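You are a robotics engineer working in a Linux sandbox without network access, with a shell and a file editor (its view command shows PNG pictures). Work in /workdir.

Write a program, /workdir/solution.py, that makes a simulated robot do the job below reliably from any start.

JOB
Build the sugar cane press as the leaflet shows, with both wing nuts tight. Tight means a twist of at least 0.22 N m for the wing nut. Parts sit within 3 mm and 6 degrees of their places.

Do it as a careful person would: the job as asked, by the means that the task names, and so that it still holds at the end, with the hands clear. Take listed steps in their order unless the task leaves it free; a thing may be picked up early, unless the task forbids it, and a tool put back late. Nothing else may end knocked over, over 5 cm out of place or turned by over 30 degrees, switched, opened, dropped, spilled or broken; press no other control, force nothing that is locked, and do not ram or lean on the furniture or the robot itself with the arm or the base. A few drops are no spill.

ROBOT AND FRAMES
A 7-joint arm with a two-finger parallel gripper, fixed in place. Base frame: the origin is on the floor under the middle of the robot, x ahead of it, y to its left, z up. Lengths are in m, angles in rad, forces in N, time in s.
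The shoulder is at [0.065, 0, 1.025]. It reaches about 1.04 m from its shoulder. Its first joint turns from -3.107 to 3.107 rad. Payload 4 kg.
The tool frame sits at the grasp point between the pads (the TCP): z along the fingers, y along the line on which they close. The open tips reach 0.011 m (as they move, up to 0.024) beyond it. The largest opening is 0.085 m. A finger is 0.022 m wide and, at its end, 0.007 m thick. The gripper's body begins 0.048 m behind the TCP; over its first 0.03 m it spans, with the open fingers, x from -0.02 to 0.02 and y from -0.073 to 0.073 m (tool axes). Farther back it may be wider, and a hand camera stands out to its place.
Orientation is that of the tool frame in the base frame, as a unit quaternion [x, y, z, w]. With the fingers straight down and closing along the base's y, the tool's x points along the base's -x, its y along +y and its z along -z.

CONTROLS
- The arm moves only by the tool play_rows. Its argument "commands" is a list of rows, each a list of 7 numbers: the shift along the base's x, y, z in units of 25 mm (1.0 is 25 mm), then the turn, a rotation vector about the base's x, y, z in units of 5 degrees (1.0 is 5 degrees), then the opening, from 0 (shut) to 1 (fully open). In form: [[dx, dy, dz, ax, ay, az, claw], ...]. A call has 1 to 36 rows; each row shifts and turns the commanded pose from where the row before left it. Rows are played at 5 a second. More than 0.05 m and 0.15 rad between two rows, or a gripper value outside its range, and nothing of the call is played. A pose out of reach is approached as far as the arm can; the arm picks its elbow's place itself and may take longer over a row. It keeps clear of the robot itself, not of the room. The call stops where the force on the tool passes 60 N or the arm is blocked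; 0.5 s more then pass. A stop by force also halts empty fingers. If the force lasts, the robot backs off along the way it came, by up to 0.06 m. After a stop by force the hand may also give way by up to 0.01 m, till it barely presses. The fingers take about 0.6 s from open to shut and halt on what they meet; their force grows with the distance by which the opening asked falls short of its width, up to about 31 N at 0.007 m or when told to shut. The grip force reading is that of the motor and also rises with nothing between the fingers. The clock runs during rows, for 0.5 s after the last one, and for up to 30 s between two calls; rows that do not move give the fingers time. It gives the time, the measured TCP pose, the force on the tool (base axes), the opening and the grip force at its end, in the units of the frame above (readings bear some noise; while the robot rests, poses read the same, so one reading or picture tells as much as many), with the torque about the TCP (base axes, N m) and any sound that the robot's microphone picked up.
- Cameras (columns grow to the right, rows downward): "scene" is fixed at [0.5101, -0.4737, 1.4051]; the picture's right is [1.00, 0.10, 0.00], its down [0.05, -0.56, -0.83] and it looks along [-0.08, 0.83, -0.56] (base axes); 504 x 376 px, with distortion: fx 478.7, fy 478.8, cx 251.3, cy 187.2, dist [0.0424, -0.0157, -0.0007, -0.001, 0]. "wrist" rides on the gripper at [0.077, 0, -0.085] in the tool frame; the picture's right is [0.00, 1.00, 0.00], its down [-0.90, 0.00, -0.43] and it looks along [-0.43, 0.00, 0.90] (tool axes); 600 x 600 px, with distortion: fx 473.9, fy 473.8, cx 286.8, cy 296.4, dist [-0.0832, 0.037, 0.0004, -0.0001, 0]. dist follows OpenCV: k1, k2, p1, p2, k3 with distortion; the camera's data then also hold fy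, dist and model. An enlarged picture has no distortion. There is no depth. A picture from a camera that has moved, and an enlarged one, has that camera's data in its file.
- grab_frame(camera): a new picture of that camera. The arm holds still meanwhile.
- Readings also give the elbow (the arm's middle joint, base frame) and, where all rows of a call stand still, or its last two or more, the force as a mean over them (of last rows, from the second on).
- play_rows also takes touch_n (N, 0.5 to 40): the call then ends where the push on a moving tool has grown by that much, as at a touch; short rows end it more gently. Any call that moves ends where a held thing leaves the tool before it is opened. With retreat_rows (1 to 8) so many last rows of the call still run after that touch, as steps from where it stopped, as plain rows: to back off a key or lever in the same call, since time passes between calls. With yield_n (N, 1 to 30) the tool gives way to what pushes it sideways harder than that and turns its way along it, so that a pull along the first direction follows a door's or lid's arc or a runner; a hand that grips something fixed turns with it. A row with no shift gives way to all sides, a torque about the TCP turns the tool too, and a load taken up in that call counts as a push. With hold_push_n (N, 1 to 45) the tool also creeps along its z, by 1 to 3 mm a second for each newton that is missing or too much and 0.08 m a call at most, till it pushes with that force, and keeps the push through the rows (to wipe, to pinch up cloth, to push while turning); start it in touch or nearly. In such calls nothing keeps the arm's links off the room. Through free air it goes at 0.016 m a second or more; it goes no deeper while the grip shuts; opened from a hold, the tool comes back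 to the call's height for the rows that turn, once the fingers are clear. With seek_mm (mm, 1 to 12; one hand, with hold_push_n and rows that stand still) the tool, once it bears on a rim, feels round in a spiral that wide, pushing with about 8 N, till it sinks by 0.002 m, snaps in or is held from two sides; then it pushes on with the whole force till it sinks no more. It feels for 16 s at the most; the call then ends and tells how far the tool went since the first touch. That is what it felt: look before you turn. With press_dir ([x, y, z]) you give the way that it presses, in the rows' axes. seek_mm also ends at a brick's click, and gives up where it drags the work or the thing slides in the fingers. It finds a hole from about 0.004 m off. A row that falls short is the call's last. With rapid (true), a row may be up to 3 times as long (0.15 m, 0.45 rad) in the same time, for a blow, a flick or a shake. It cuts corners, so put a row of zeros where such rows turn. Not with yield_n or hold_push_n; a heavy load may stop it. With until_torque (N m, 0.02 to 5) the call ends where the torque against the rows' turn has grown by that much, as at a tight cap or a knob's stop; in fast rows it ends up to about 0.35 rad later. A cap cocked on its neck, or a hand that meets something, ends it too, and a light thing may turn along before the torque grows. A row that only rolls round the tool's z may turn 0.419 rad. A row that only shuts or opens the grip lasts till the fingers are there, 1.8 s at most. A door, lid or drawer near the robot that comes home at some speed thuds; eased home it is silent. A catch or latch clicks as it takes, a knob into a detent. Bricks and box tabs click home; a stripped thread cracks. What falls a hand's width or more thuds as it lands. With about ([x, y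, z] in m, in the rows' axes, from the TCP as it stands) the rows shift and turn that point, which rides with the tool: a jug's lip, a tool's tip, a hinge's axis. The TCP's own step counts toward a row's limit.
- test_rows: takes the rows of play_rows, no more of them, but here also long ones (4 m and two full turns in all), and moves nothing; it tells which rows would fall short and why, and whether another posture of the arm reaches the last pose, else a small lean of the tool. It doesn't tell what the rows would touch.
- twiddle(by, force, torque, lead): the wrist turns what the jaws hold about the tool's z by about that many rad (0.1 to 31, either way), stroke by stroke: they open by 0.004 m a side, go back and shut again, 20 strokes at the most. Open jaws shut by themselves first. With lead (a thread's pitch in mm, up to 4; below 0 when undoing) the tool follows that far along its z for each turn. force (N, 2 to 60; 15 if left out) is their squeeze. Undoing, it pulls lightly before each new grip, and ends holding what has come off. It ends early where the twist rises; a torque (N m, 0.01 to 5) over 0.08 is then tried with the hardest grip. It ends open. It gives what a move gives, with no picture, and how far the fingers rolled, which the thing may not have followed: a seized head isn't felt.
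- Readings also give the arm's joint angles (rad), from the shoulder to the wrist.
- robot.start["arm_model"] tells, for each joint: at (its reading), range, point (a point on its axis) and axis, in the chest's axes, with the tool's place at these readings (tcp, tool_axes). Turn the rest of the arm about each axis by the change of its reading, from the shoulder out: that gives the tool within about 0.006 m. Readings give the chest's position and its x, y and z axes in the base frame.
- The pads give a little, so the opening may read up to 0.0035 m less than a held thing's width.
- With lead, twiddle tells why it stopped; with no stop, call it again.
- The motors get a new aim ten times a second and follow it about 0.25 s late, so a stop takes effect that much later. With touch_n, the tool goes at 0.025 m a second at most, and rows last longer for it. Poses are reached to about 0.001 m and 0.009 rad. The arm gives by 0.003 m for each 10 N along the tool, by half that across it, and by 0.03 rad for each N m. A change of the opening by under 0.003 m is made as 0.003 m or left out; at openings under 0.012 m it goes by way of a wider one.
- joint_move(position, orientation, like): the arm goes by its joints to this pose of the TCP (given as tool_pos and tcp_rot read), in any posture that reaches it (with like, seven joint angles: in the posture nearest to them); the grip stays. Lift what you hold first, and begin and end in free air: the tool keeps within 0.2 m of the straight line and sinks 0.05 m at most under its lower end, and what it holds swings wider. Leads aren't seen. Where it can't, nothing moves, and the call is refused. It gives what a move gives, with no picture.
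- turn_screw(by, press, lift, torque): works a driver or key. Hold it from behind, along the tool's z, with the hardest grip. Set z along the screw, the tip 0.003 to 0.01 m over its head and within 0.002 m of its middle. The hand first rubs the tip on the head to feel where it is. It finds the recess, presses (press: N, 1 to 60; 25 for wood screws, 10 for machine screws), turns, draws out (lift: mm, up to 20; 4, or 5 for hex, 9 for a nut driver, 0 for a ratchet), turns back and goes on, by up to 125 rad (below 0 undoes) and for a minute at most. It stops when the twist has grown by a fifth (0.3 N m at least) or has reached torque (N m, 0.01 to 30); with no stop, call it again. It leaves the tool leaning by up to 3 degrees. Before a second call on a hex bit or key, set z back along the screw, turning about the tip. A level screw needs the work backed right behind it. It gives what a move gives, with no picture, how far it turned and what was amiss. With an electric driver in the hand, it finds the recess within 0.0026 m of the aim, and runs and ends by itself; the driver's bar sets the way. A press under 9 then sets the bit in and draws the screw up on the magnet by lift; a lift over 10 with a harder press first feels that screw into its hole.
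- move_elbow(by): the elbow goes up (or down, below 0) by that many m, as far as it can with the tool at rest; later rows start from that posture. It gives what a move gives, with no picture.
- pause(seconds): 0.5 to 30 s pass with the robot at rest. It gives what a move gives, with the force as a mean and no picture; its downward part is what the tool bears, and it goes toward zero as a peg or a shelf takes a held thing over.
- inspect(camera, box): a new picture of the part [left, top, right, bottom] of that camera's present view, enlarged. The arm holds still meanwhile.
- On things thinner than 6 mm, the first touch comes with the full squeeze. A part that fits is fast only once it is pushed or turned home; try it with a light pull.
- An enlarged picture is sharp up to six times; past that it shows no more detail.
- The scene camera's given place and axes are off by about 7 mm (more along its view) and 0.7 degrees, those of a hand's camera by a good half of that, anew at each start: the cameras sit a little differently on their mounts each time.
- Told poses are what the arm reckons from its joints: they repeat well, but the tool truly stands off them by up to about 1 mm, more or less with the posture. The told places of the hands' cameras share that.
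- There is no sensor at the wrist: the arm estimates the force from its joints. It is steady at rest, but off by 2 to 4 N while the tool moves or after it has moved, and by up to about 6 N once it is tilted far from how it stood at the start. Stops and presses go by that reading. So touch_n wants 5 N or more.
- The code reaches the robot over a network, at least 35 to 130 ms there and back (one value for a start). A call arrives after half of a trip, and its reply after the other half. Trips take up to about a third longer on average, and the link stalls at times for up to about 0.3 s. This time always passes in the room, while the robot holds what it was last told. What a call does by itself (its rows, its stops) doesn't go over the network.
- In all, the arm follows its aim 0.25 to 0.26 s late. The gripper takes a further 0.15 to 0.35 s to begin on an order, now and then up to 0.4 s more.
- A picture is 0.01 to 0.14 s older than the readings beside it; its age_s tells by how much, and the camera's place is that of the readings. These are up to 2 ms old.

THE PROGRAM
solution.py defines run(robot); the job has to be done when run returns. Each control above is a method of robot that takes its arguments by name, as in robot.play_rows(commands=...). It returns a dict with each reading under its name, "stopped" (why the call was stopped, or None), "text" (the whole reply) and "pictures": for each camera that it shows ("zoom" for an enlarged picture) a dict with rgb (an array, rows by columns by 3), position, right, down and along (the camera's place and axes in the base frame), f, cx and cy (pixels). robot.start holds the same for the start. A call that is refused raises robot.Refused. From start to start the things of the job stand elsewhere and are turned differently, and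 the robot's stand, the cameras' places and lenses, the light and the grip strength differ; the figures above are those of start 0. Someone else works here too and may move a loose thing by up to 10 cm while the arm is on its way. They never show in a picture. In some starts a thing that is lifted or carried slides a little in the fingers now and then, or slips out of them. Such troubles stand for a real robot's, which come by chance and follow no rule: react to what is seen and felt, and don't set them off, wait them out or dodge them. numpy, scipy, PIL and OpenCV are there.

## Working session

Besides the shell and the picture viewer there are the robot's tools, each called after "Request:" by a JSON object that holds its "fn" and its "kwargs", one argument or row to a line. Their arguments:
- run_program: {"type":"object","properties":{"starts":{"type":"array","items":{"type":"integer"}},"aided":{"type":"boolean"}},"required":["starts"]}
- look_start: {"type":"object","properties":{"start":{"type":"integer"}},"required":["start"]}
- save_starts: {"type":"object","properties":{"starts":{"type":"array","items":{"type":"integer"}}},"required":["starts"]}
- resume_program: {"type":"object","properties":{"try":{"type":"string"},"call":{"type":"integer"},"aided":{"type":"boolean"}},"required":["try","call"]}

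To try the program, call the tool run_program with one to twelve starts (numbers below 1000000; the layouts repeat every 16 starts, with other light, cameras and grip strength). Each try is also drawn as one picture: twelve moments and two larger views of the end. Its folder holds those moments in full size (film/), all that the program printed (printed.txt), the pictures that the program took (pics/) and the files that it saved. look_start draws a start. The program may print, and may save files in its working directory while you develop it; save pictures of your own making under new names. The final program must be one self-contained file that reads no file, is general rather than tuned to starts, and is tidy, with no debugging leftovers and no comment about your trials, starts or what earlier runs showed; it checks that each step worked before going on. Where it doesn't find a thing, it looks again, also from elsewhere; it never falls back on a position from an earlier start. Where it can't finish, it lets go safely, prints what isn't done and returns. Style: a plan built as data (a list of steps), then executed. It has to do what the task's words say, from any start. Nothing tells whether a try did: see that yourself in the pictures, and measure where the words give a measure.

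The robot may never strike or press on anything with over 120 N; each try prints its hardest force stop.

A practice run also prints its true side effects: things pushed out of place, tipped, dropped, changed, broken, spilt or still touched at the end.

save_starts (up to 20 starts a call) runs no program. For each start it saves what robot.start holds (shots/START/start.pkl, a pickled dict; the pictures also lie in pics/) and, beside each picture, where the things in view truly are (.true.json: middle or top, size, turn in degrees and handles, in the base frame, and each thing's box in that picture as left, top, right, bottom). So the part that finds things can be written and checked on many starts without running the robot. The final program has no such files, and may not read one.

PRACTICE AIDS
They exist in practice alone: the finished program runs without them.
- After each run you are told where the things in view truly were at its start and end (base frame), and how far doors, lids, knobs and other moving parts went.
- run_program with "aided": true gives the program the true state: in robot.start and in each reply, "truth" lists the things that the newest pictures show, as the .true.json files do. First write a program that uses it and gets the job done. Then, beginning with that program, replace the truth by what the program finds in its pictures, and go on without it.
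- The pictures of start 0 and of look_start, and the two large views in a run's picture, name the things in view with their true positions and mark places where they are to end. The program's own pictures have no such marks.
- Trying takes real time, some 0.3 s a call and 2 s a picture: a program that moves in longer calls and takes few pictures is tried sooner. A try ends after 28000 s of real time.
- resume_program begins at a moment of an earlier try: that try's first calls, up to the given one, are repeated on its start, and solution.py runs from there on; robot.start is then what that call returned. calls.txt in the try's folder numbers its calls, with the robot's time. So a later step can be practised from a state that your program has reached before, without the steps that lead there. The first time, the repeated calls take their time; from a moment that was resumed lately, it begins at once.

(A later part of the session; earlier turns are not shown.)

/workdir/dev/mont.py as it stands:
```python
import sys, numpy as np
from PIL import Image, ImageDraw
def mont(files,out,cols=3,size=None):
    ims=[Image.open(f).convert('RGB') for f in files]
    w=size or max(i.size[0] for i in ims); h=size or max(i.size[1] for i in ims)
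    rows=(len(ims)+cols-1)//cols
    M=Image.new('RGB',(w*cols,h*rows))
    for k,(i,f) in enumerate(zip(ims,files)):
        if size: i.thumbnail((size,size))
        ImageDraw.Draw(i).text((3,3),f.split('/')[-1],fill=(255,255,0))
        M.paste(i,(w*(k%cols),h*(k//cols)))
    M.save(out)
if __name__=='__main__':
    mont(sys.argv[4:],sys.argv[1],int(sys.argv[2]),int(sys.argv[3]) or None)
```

```bash
cd /workdir; md5sum solution.py; ls; cat src/80_builder.py
```

```text
a1b301e251638a50aa81238834556b8c  solution.py
dev
pics
runs
shots
solution.py
src
src_v0
src_v1
src_v10
src_v11
src_v12
src_v13
src_v2
src_v3
src_v4
src_v5
src_v6
src_v7
src_v8
src_v9
start0
# ---------------------------------------------------------------- building
class Step(NamedTuple):
    """One thing to do; lengths in mm and turns in degrees, in the base's frame."""
    name: str
    action: str
    kind: str = ""
    at: tuple = (0, 0)
    height: float = 0.0
    entry: float = 0.0  # how far above its seat the part first meets the press
    turn: float = 0.0
    guide: str = ""     # the kind of the part that it goes onto, if it is aimed at that


SPINDLES = (("back", KING, 0), ("left", LEFT, 11.25), ("right", RIGHT, 11.25))
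POSTS = tuple(zip(("left", "right"), STUDS))
PLAN = [
    Step("find the press", "find_press"),
    Step("find the parts", "find_parts"),
    *(Step(f"fit the lower {side} bush", "slide", "bush", at, 17, 11.6) for side, at, _ in SPINDLES),
    *(Step(f"fit the {side} roller", "slide", "roller", at, 18.6, 18, turn) for side, at, turn in SPINDLES),
    Step("fit the top plate", "slide", "plate", (0, 0), 99.5, 47.6),
    *(Step(f"fit the upper {side} bush", "slide", "bush", at, 99.9, 46.7, guide="roller") for side, at, _ in SPINDLES),
    *(Step(f"put on the {side} wing nut", "slide", "nut", at, 118.2, 7.5) for side, at in POSTS),
    *(Step(f"tighten the {side} wing nut", "tighten", "nut", at, 111.5) for side, at in POSTS),
    *(Step(f"fit the {side} gear", "key", "gear", at, 119.5, 27.1, turn, "roller") for side, at, turn in SPINDLES),
    Step("fit the turning bar", "key", "bar", KING, 131.5, 15, guide="gear"),
]
ATTEMPTS = 8
HOME = 4.5 * MM
SLIDES = {"roller": 5.5 * MM}  # how far a part may have slid down in the fingers without being seen to
PITCH = 1.25 * MM
WINGS, HUB = SITES["nut"][:2]
ROUND_WINGS = 47 * MM
FIRM_TWISTS = (0.6, 0.7)  # N m: a seated nut counts as tight once it has resisted each of these in turn
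ANY_TURN = {"nut": range(0, 180, 15), "roller": (0, 30, 60), "bar": range(0, 360, 90)}


def alike(seat, T, folds):
    """Of the seat's alike turns, the one nearest to pose T."""
    turn = yaw_of(inv(seat) @ T)
    return seat @ pose(R=rz(turn - wrap(turn, 2 * np.pi / folds) if folds else turn))


class Builder(Handler):
    """Works through a plan, fitting parts to the press."""

    def __init__(self, arm, plan):
        super().__init__(arm, Scout(arm))
        self.todo = list(plan)

    def find_press(self, step):
        self.scout.get_bearings()

    def find_parts(self, step):
        self.scout.survey([later.kind for later in self.todo if later.action in ("slide", "key")])

    def seat(self, step):
        return self.scout.base.T @ pose(np.array([*step.at, step.height]) * MM, rz(step.turn * DEG))

    def built(self, kind, at):
        place = apply(self.scout.base.T, np.array([*at, 0]) * MM)
        return min((t for t in self.bench.built if t.kind == kind), key=lambda t: norm((t.middle - place)[:2]))

    def sight_base(self):
        """Sees where the press stands, past the held part; looks again from higher up if it has been moved."""
        arm, scout = self.arm, self.scout
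        if not scout.track_base(arm.look(scout.base.middle, 0.1), [self.load] if self.held else []):
            self.move(*column(arm, arm.T, arm.T[2, 3] + 0.15))
            scout.refind_base(arm.look(), [self.load] if self.held else [])
            raise Trouble("the press is not where it was seen")

    def sight_built(self, thing, height, radius):
        view = self.arm.look(apply(thing.T, UP * height), radius)
        return fit(thing, [view], (2, 1, 0.5), [self.load] + self.bench.around(thing), RESTING)

    def hover(self, step, rise):
        """Holds the part that far over its seat and looks at both; returns the seat."""
        S = seating(self.arm, self.bench, step.kind, shifted(self.seat(step), UP * 1.5 * MM), self.grip)
        if S is None:
            raise Trouble(f"the {step.kind} sits badly in the fingers")
        T = shifted(S @ self.grip.T, UP * rise)
        self.travel(self.arm.within_reach(shifted(T, T[:3, 1] * 0.025 * (step.kind == "bar"))))
        self.sight_load()
        self.sight_base()
        return alike(self.seat(step), S, self.held.shape.folds)

    def aim(self, step):
        """Brings the part over its seat; returns the pose to lower it to."""
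        low = step.entry * MM + 0.055
        high = max(t.points[:, 2].max() for t in self.bench.built) + 0.03 - self.seat(step)[2, 3]
        if high > low + 0.02:
            self.hover(step, high)
        S = self.hover(step, low)
        if step.guide:
            guide = self.built(step.guide, step.at)
            self.sight_built(guide, guide.shape.high[2] - 0.012, 0.03)
            S[:2, 3] = guide.T[:2, 3]
            if step.action == "key":
                S = turned(S, rz(wrap(yaw_of(guide.T) - yaw_of(S), np.pi / 2)), S[:3, 3])
        return S

    def height_over(self, S):
        return self.load.T[2, 3] - S[2, 3]

    def lower(self, S, rise):
        """Lowers the part gently to that far above pose S, or till it bears on something."""
        self.move(self.tool_at(S, rise), step=0.002, touch_n=9)

    def feel_in(self, S, depth):
        """Lowers the part to that far above pose S, feeling round wherever it bears on a rim; tells whether it got there."""
        home = depth + HOME + SLIDES.get(self.held.kind, 0)
        for _ in range(4):
            self.lower(S, depth or -3 * MM)
            height = self.height_over(S)
            if height < home:
                return True
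            self.arm.seek()
            self.check_hold()
            if self.height_over(S) > height - 1.5 * MM:
                return False
            S[:2, 3] = self.load.T[:2, 3]
            if self.height_over(S) < home:
                return True
        return False

    def enter(self, step, depth):
        """Gets the part in, to that far above its seat, aiming anew if need be; returns the seat as felt."""
        for twist in (0, 4, -4) if step.action == "key" else (0, 0):
            S = self.aim(step) @ pose(R=rz(twist * DEG))
            self.move(self.tool_at(S, step.entry * MM + 0.010), step=0.025)
            if self.feel_in(S, depth):
                return S
            self.lift_clear()
        raise Trouble(f"the {step.kind} does not go in")

    def mesh(self, step, S, engaged):
        """Turns a gear or the bar on its square to where it belongs, and lowers it."""
        self.move(self.tool_at(S, engaged), step=0.004)
        S = turned(S, rz(wrap(yaw_of(self.seat(step)) - yaw_of(S), np.pi / 2)), S[:3, 3])
        for twist in np.array([0, 2, -2, 4, -4, 7, -7, 10, -10]) * DEG if step.kind == "gear" else (0, 0):
            tried = turned(S, rz(twist), S[:3, 3])
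            self.move(self.tool_at(tried, engaged), step=0.004, turn=0.05)
            self.lower(tried, -3 * MM)
            if self.height_over(S) < HOME:
                return
        raise Trouble(f"the {step.kind} does not go down")

    def seen_in_place(self, step, turn):
        """The step's part, turned by about that much, if a look shows it in its place; else None."""
        seat = self.seat(step)
        parts = [Thing(step.kind, pose(seat[:3, 3], rz(turn + more * DEG))) for more in ANY_TURN.get(step.kind, (0,))]
        view, others = self.picture(parts[0]), [t for t in self.bench.around(parts[0]) if t in self.bench.built]
        part = max((fit(t, [view], (3, 1.5, 0.8), others, SEATED) for t in parts), key=lambda t: t.score)
        askew = abs(yaw_of(inv(alike(seat, part.T, 2)) @ part.T)) * (step.kind == "bar")
        in_place = norm((part.T - seat)[:3, 3]) < 4 * MM and askew < 4.5 * DEG
        return part if in_place and part.score > 0.37 and filling(view, part, others)[0] > 0.25 else None

    def let_go(self, step):
        """Lets go of the part and counts it as built if it is seen in its place."""
        turn = yaw_of(self.load.T)
        self.release()
        part = self.seen_in_place(step, turn)
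        if part is None:
            raise Trouble(f"the {step.kind} is not seen in its place")
        self.bench.built.append(part)

    def slide(self, step):
        self.fetch(step.kind, self.seat(step))
        self.enter(step, 0)
        self.let_go(step)

    def key(self, step):
        self.fetch(step.kind, self.seat(step))
        engaged = (step.entry - 11) * MM
        self.mesh(step, self.enter(step, engaged), engaged)
        self.let_go(step)

    def sight_nut(self, nut):
        """Sees how high a nut stands on its stud, and which way its wings point."""
        view, others = self.picture(nut), self.bench.around(nut)
        options = [Thing("nut", nut.T @ pose(UP * rise * MM, rz(turn * DEG))) for rise in (0, 3) for turn in ANY_TURN["nut"]]
        seen = max((fit(t, [view], (2, 1), others, ON_STUD) for t in options), key=lambda t: t.score)
        if seen.score < 1.5 * REAL:
            raise Trouble("the nut is not seen on its stud")
        nut.T = pose(seen.T[:3, 3], rz(yaw_of(seen.T)))

    def astride(self, nut, site):
        """The tool's pose at that site of a nut that leaves the last joint the most room for turning it."""
        middle, across = apply(nut.T, np.array(site.middle) * MM), yaw_of(nut.T) + np.arctan2(site.span[1], site.span[0])
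        at = middle + UP * (fingertip(norm(site.span) * MM) - site.depth * MM)
        poses = [self.arm.leaning(tool_pose(at, across + side * np.pi / 2), middle, 0.0) for side in (1, -1)]
        return min(poses, key=lambda T: abs(self.arm.joints(T)[6] - 0.8))

    def pinch_nut(self, nut, site, opening):
        """Rolls the open fingers back round a nut and shuts them on that site of it."""
        arm, T = self.arm, self.astride(nut, site)
        back = arm.joints(arm.T)[6] - arm.joints(T)[6]
        arm.roll(back + wrap(yaw_of(inv(arm.T) @ T) - back), 0.4)
        self.move(T, step=0.005)
        arm.grip(opening)
        if abs(arm.gap - norm(site.span) * MM) > 3 * MM:
            raise Trouble("the nut is not between the fingers")

    def spin(self, nut):
        """Turns a nut by the tips of its wings, half a turn at most; tells whether it bound."""
        arm = self.arm
        self.pinch_nut(nut, WINGS, WINGS.span[0] * MM - 8 * MM)
        before, gap, turn = arm.T, arm.gap, np.clip(arm.q[6] + 2.0, 1.0, np.pi)
        bound = bool(arm.roll(turn, 0.3, until_torque=0.4)) or arm.gap < gap - 0.8 * MM
        turn = wrap(yaw_of(inv(before) @ arm.T) - turn / 2) + turn / 2
        arm.grip(ROUND_WINGS)
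        nut.T = nut.T @ pose(-UP * PITCH * turn / (2 * np.pi), rz(-turn))
        return bound

    def firm_up(self, nut):
        """Pinches a nut's hub, so that the fingers' edges drive its wings; tells whether the twist rose till it was tight."""
        arm = self.arm
        for twist in FIRM_TWISTS:
            self.pinch_nut(nut, HUB, 0)
            arm.roll(0.3, 0.1)
            resisted = arm.roll(1.0, 0.04, until_torque=twist)
            arm.grip(ROUND_WINGS)
            self.sight_nut(nut)
            if not resisted:
                return False
        return True

    def tighten(self, step):
        """Spins a nut down till it binds and is seen on its seat, and firms it up."""
        arm, nut, seat_height = self.arm, self.built("nut", step.at), self.seat(step)[2, 3]
        arm.asked_gap = ROUND_WINGS
        self.travel(arm.within_reach(shifted(self.astride(nut, WINGS), UP * 0.035)))
        self.sight_base()
        self.sight_nut(nut)
        self.move(self.astride(nut, WINGS), step=0.003, touch_n=8)
        for _ in range(30):
            bound = self.spin(nut)
            nut.T[2, 3] = max(nut.T[2, 3], seat_height)
            if bound:
                self.sight_nut(nut)
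                if nut.T[2, 3] < seat_height + 1.5 * MM and self.firm_up(nut):
                    return self.draw_off()
        raise Trouble("the nut does not come tight")

    def free_hand(self):
        """Puts down what the hand holds, opens it and draws it off."""
        if self.held:
            self.set_aside()
        else:
            self.arm.grip(max(self.arm.gap + 8 * MM, self.width + 2 * PLAYS[-1]))
            self.draw_off()

    def stand_back(self):
        """Ends with the hand empty and well above the press."""
        arm = self.arm
        if self.held or arm.asked_gap == 0:
            self.free_hand()
        if self.bench:
            arm.follow(*column(arm, arm.T, max(arm.T[2, 3] + 0.01, self.bench.top + 0.32)))

    def recover(self, step):
        """Frees the hand and looks at everything anew; tells whether the step's part has come to its place after all."""
        if not step.kind:
            self.stand_back()
            return False
        arm, scout, place = self.arm, self.scout, self.arm.T[:3, 3] * [1, 1, 0] + UP * self.bench.top
        self.free_hand()
        arm.asked_gap = OPEN
        if step.action == "tighten":
            return False
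        part = Thing(step.kind, self.seat(step))
        scout.close_in(part)
        scout.watch_base(arm.look())
        part = self.seen_in_place(step, yaw_of((self.built(step.guide, step.at) if step.guide else part).T))
        if part is not None:
            self.bench.built.append(part)
            self.bench.loose = [t for t in self.bench.loose if t.kind != part.kind or norm(t.middle - part.middle) > 0.015]
            return True
        scout.look_down_at(place)
        self.find_parts(step)
        return False

    def carry_out(self, step):
        """Does one step, trying again after each mishap; tells whether it is done."""
        for attempt in range(ATTEMPTS):
            try:
                if not (attempt and self.recover(step)):
                    getattr(self, step.action)(step)
                return True
            except Exception as mishap:
                print(f"To {step.name}: {mishap}.")
        return False

    def work(self):
        """Does the steps in their order, as far as it gets, and stands back."""
        while self.todo and self.carry_out(self.todo[0]):
            self.todo.pop(0)
        for _ in range(3):
            try:
                return self.stand_back()
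            except Exception as mishap:
                print(f"To stand back: {mishap}.")


def run(robot):
    builder = Builder(Arm(robot), PLAN)
    builder.work()
    print("Not done: " + "; ".join(step.name for step in builder.todo) + "." if builder.todo else "The press is built.")
```

```bash
cd /workdir; cat runs/082_start147/printed.txt; sed -n 325,470p runs/082_start147/calls.txt | cut -c1-150
```

```text
To fit the top plate: the plate is not in the fingers.
To fit the top plate: there is no way to take the plate.
To fit the top plate: the plate is not where it was seen.
To fit the upper back bush: the bush is not where it was seen.
To fit the right gear: the gear is not in the fingers.
The press is built.
325 348.8 s play_rows
326 349.8 s play_rows
327 350.9 s play_rows
328 351.0 s inspect
329 354.4 s play_rows
330 355.4 s play_rows
331 357.1 s play_rows
332 358.2 s play_rows
333 359.2 s play_rows
334 361.1 s play_rows
335 361.2 s inspect
336 361.4 s inspect
337 364.0 s play_rows
338 364.1 s inspect
339 364.8 s inspect
340 368.9 s play_rows
341 370.0 s play_rows
342 370.2 s inspect
343 373.0 s joint_move
344 373.1 s inspect
345 373.4 s inspect
346 374.2 s inspect
347 378.1 s joint_move
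348 378.3 s inspect
349 378.5 s inspect
350 378.8 s inspect
351 382.3 s play_rows
352 384.4 s play_rows
353 386.3 s joint_move
354 386.5 s inspect
355 386.7 s inspect
356 387.5 s inspect
357 387.9 s inspect
358 388.3 s inspect
359 388.7 s inspect
360 389.1 s inspect
361 389.5 s inspect
362 393.0 s play_rows
363 394.9 s play_rows
364 395.0 s inspect
365 396.6 s play_rows
366 396.7 s inspect
367 398.8 s play_rows
368 398.9 s inspect
369 402.5 s play_rows
370 405.0 s play_rows
371 405.3 s inspect
372 405.6 s inspect
373 406.0 s inspect
374 407.7 s play_rows
375 407.9 s inspect
376 409.9 s play_rows
377 410.1 s inspect
378 412.4 s play_rows
379 413.7 s play_rows
380 414.9 s play_rows
381 417.2 s play_rows
382 417.3 s inspect
383 417.5 s inspect
384 419.8 s play_rows
385 421.6 s joint_move
386 421.7 s inspect
387 425.0 s play_rows
388 426.8 s play_rows
389 428.6 s joint_move
390 428.7 s inspect
391 432.1 s joint_move
392 432.2 s inspect
393 432.7 s inspect
394 435.9 s play_rows
395 436.0 s inspect
396 440.1 s play_rows
397 442.0 s play_rows
398 442.1 s inspect
399 442.5 s inspect
400 442.9 s inspect
401 443.3 s inspect
402 443.7 s inspect
403 444.1 s inspect
404 444.4 s inspect
405 444.7 s inspect
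406 445.1 s inspect
407 445.6 s inspect
408 445.9 s inspect
409 446.4 s inspect
410 448.2 s play_rows
411 448.3 s inspect
412 450.2 s play_rows
413 450.3 s inspect
414 453.7 s play_rows
415 453.9 s inspect
416 454.1 s inspect
417 454.6 s inspect
418 454.9 s inspect
419 455.2 s inspect
420 456.6 s play_rows
421 456.8 s inspect
422 458.2 s play_rows
423 458.3 s inspect
424 464.8 s play_rows
425 465.0 s inspect
426 466.1 s play_rows
427 467.8 s play_rows
428 469.0 s play_rows
429 470.4 s play_rows
430 471.6 s play_rows
431 471.8 s inspect
432 475.6 s play_rows
433 478.7 s play_rows
434 481.5 s play_rows
435 481.7 s inspect
436 482.8 s play_rows
437 485.1 s play_rows
438 486.0 s play_rows
439 487.7 s play_rows
440 490.4 s play_rows
441 491.7 s play_rows
442 492.8 s play_rows
443 496.0 s play_rows
444 499.8 s play_rows
445 499.9 s inspect
446 500.3 s inspect
447 502.8 s play_rows
448 502.9 s inspect
449 504.8 s play_rows
450 505.0 s inspect
451 509.4 s play_rows
452 509.5 s inspect
453 510.6 s play_rows
454 512.2 s play_rows
455 513.9 s play_rows
456 516.5 s play_rows
457 518.2 s play_rows
458 519.5 s play_rows
459 520.6 s play_rows
460 523.1 s play_rows
461 523.3 s inspect
462 523.5 s inspect
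463 524.0 s inspect
464 524.5 s inspect
465 524.8 s inspect
466 525.2 s inspect
467 525.7 s inspect
468 526.1 s inspect
469 527.3 s play_rows
470 528.5 s play_rows
```

```bash
cd /workdir; ls runs/082_start147/pics | grep png | tr '\n' ' ' | cut -c1-5000; python3 dev/mont.py /tmp/m1.png 4 380 runs/082_start147/pics/{335,338,342,344,348,354,393,402,413,425,431,435}_zoom.png
```

```text
000_scene.png 000_wrist.png 004_zoom.png 005_zoom.png 007_zoom.png 010_zoom.png 014_zoom.png 016_zoom.png 020_zoom.png 024_zoom.png 027_zoom.png 030_zoom.png 031_zoom.png 032_zoom.png 033_zoom.png 034_zoom.png 035_zoom.png 036_zoom.png 037_zoom.png 038_zoom.png 039_zoom.png 040_zoom.png 041_zoom.png 045_zoom.png 046_zoom.png 047_zoom.png 048_zoom.png 049_zoom.png 050_zoom.png 051_zoom.png 054_zoom.png 055_zoom.png 056_zoom.png 061_zoom.png 062_zoom.png 063_zoom.png 064_zoom.png 065_zoom.png 066_zoom.png 067_zoom.png 069_zoom.png 070_zoom.png 071_zoom.png 073_zoom.png 076_zoom.png 078_zoom.png 079_zoom.png 080_zoom.png 081_zoom.png 082_zoom.png 083_zoom.png 085_zoom.png 086_zoom.png 087_zoom.png 088_zoom.png 089_zoom.png 090_zoom.png 091_zoom.png 093_zoom.png 096_zoom.png 100_zoom.png 101_zoom.png 102_zoom.png 103_zoom.png 1052_zoom.png 1059_zoom.png 105_zoom.png 1066_zoom.png 1071_zoom.png 1073_zoom.png 1075_zoom.png 1077_zoom.png 1085_zoom.png 1089_zoom.png 108_zoom.png 1090_zoom.png 1091_zoom.png 1101_zoom.png 1103_zoom.png 1105_zoom.png 1107_zoom.png 1109_zoom.png 1115_zoom.png 1118_zoom.png 1119_zoom.png 111_zoom.png 1120_zoom.png 112_zoom.png 1130_zoom.png 1133_zoom.png 1135_zoom.png 1137_zoom.png 1139_zoom.png 1146_zoom.png 1149_zoom.png 114_zoom.png 1150_zoom.png 1151_zoom.png 1158_zoom.png 1159_zoom.png 115_zoom.png 1162_zoom.png 1164_zoom.png 1166_zoom.png 1169_zoom.png 116_zoom.png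 1175_zoom.png 1177_zoom.png 1178_zoom.png 1179_zoom.png 117_zoom.png 1189_zoom.png 118_zoom.png 119_zoom.png 120_zoom.png 121_zoom.png 122_zoom.png 123_zoom.png 126_zoom.png 128_zoom.png 130_zoom.png 138_zoom.png 141_zoom.png 142_zoom.png 144_zoom.png 145_zoom.png 152_zoom.png 156_zoom.png 157_zoom.png 158_zoom.png 159_zoom.png 160_zoom.png 161_zoom.png 162_zoom.png 163_zoom.png 164_zoom.png 166_zoom.png 168_zoom.png 171_zoom.png 178_zoom.png 181_zoom.png 182_zoom.png 184_zoom.png 185_zoom.png 192_zoom.png 195_zoom.png 196_zoom.png 197_zoom.png 198_zoom.png 199_zoom.png 200_zoom.png 202_zoom.png 203_zoom.png 204_zoom.png 206_zoom.png 208_zoom.png 210_zoom.png 217_zoom.png 220_zoom.png 221_zoom.png 224_zoom.png 225_zoom.png 232_zoom.png 235_zoom.png 236_zoom.png 237_zoom.png 238_zoom.png 239_zoom.png 240_zoom.png 241_zoom.png 243_zoom.png 245_zoom.png 247_zoom.png 254_zoom.png 256_zoom.png 257_zoom.png 259_zoom.png 260_zoom.png 268_zoom.png 270_zoom.png 271_zoom.png 272_zoom.png 273_zoom.png 274_zoom.png 275_zoom.png 276_zoom.png 277_zoom.png 278_zoom.png 280_zoom.png 283_zoom.png 285_zoom.png 291_zoom.png 293_zoom.png 294_zoom.png 297_zoom.png 298_zoom.png 304_zoom.png 306_zoom.png 307_zoom.png 308_zoom.png 309_zoom.png 310_zoom.png 311_zoom.png 312_zoom.png 313_zoom.png 315_zoom.png 316_zoom.png 317_zoom.png 318_zoom.png 319_zoom.png 321_zoom.png 323_zoom.png 325_zoom.png 331_zoom.png 335_zoom.png 336_zoom.png 338_zoom.png 339_zoom.png 345_zoom.png 347_zoom.png 348_zoom.png 349_zoom.png 352_zoom.png 354_zoom.png 358_zoom.png 364_zoom.png 372_zoom.png 373_zoom.png 375_zoom.png 376_zoom.png 379_zoom.png 381_zoom.png 383_zoom.png 384_zoom.png 386_zoom.png 387_zoom.png 388_zoom.png 392_zoom.png 393_zoom.png 394_zoom.png 395_zoom.png 396_zoom.png 397_zoom.png 398_zoom.png 399_zoom.png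 403_zoom.png 405_zoom.png 407_zoom.png 410_zoom.png 411_zoom.png 412_zoom.png 414_zoom.png 416_zoom.png 422_zoom.png 423_zoom.png 426_zoom.png 430_zoom.png 432_zoom.png 433_zoom.png 436_zoom.png 439_zoom.png 440_zoom.png 441_zoom.png 442_zoom.png 443_zoom.png 444_zoom.png 445_zoom.png 446_zoom.png 447_zoom.png 448_zoom.png 449_zoom.png 450_zoom.png 452_zoom.png 454_zoom.png 456_zoom.png 457_zoom.png 458_zoom.png 459_zoom.png 460_zoom.png 462_zoom.png 464_zoom.png 467_zoom.png 473_zoom.png 477_zoom.png 488_zoom.png 489_zoom.png 491_zoom.png 493_zoom.png 495_zoom.png 505_zoom.png 506_zoom.png 507_zoom.png 508_zoom.png 509_zoom.png 510_zoom.png 511_zoom.png 512_zoom.png 517_zoom.png 518_zoom.png 520_zoom.png 521_zoom.png 522_zoom.png 523_zoom.png 526_zoom.png 529_zoom.png 530_zoom.png 531_zoom.png 532_zoom.png 534_zoom.png 538_zoom.png 539_zoom.png 540_zoom.png 541_zoom.png 542_zoom.png 543_zoom.png 544_zoom.png 546_zoom.png 547_zoom.png 548_zoom.png 549_zoom.png 550_zoom.png 551_zoom.png 552_zoom.png 553_zoom.png 554_zoom.png 555_zoom.png 556_zoom.png 558_zoom.png 560_zoom.png 562_zoom.png 563_zoom.png 564_zoom.png 565_zoom.png 566_zoom.png 567_zoom.png 570_zoom.png 572_zoom.png 575_zoom.png 581_zoom.png 585_zoom.png 596_zoom.png 597_zoom.png 598_zoom.png 599_zoom.png 600_zoom.png 601_zoom.png 602_zoom.png 603_zoom.png 604_zoom.png 606_zoom.png 608_zoom.png 611_zoom.png 617_zoom.png 621_zoom.png 622_zoom.png 629_zoom.png 631_zoom.png 633_zoom.png 635_zoom.png 637_zoom.png 644_zoom.png 645_zoom.png 650_zoom.png 651_zoom.png 652_zoom.png 654_zoom.png 655_zoom.png 656_zoom.png 658_zoom.png 659_zoom.png 660_zoom.png 661_zoom.png 662_zoom.png 664_zoom.png 667_zoom.png 669_zoom.png 671_zoom.png 675_zoom.png 677_zoom.png 679_zoom.png 682_zoom.png 683_zTraceback (most recent call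 last):
  File "/workdir/dev/mont.py", line 14, in <module>
    mont(sys.argv[4:],sys.argv[1],int(sys.argv[2]),int(sys.argv[3]) or None)
    ~~~~^^^^^^^^^^^^^^^^^^^^^^^^^^^^^^^^^^^^^^^^^^^^^^^^^^^^^^^^^^^^^^^^^^^^
  File "/workdir/dev/mont.py", line 4, in mont
    ims=[Image.open(f).convert('RGB') for f in files]
         ~~~~~~~~~~^^^
    fp = builtins.open(filename, "rb")
FileNotFoundError: [Errno 2] No such file or directory: 'runs/082_start147/pics/342_zoom.png'
```

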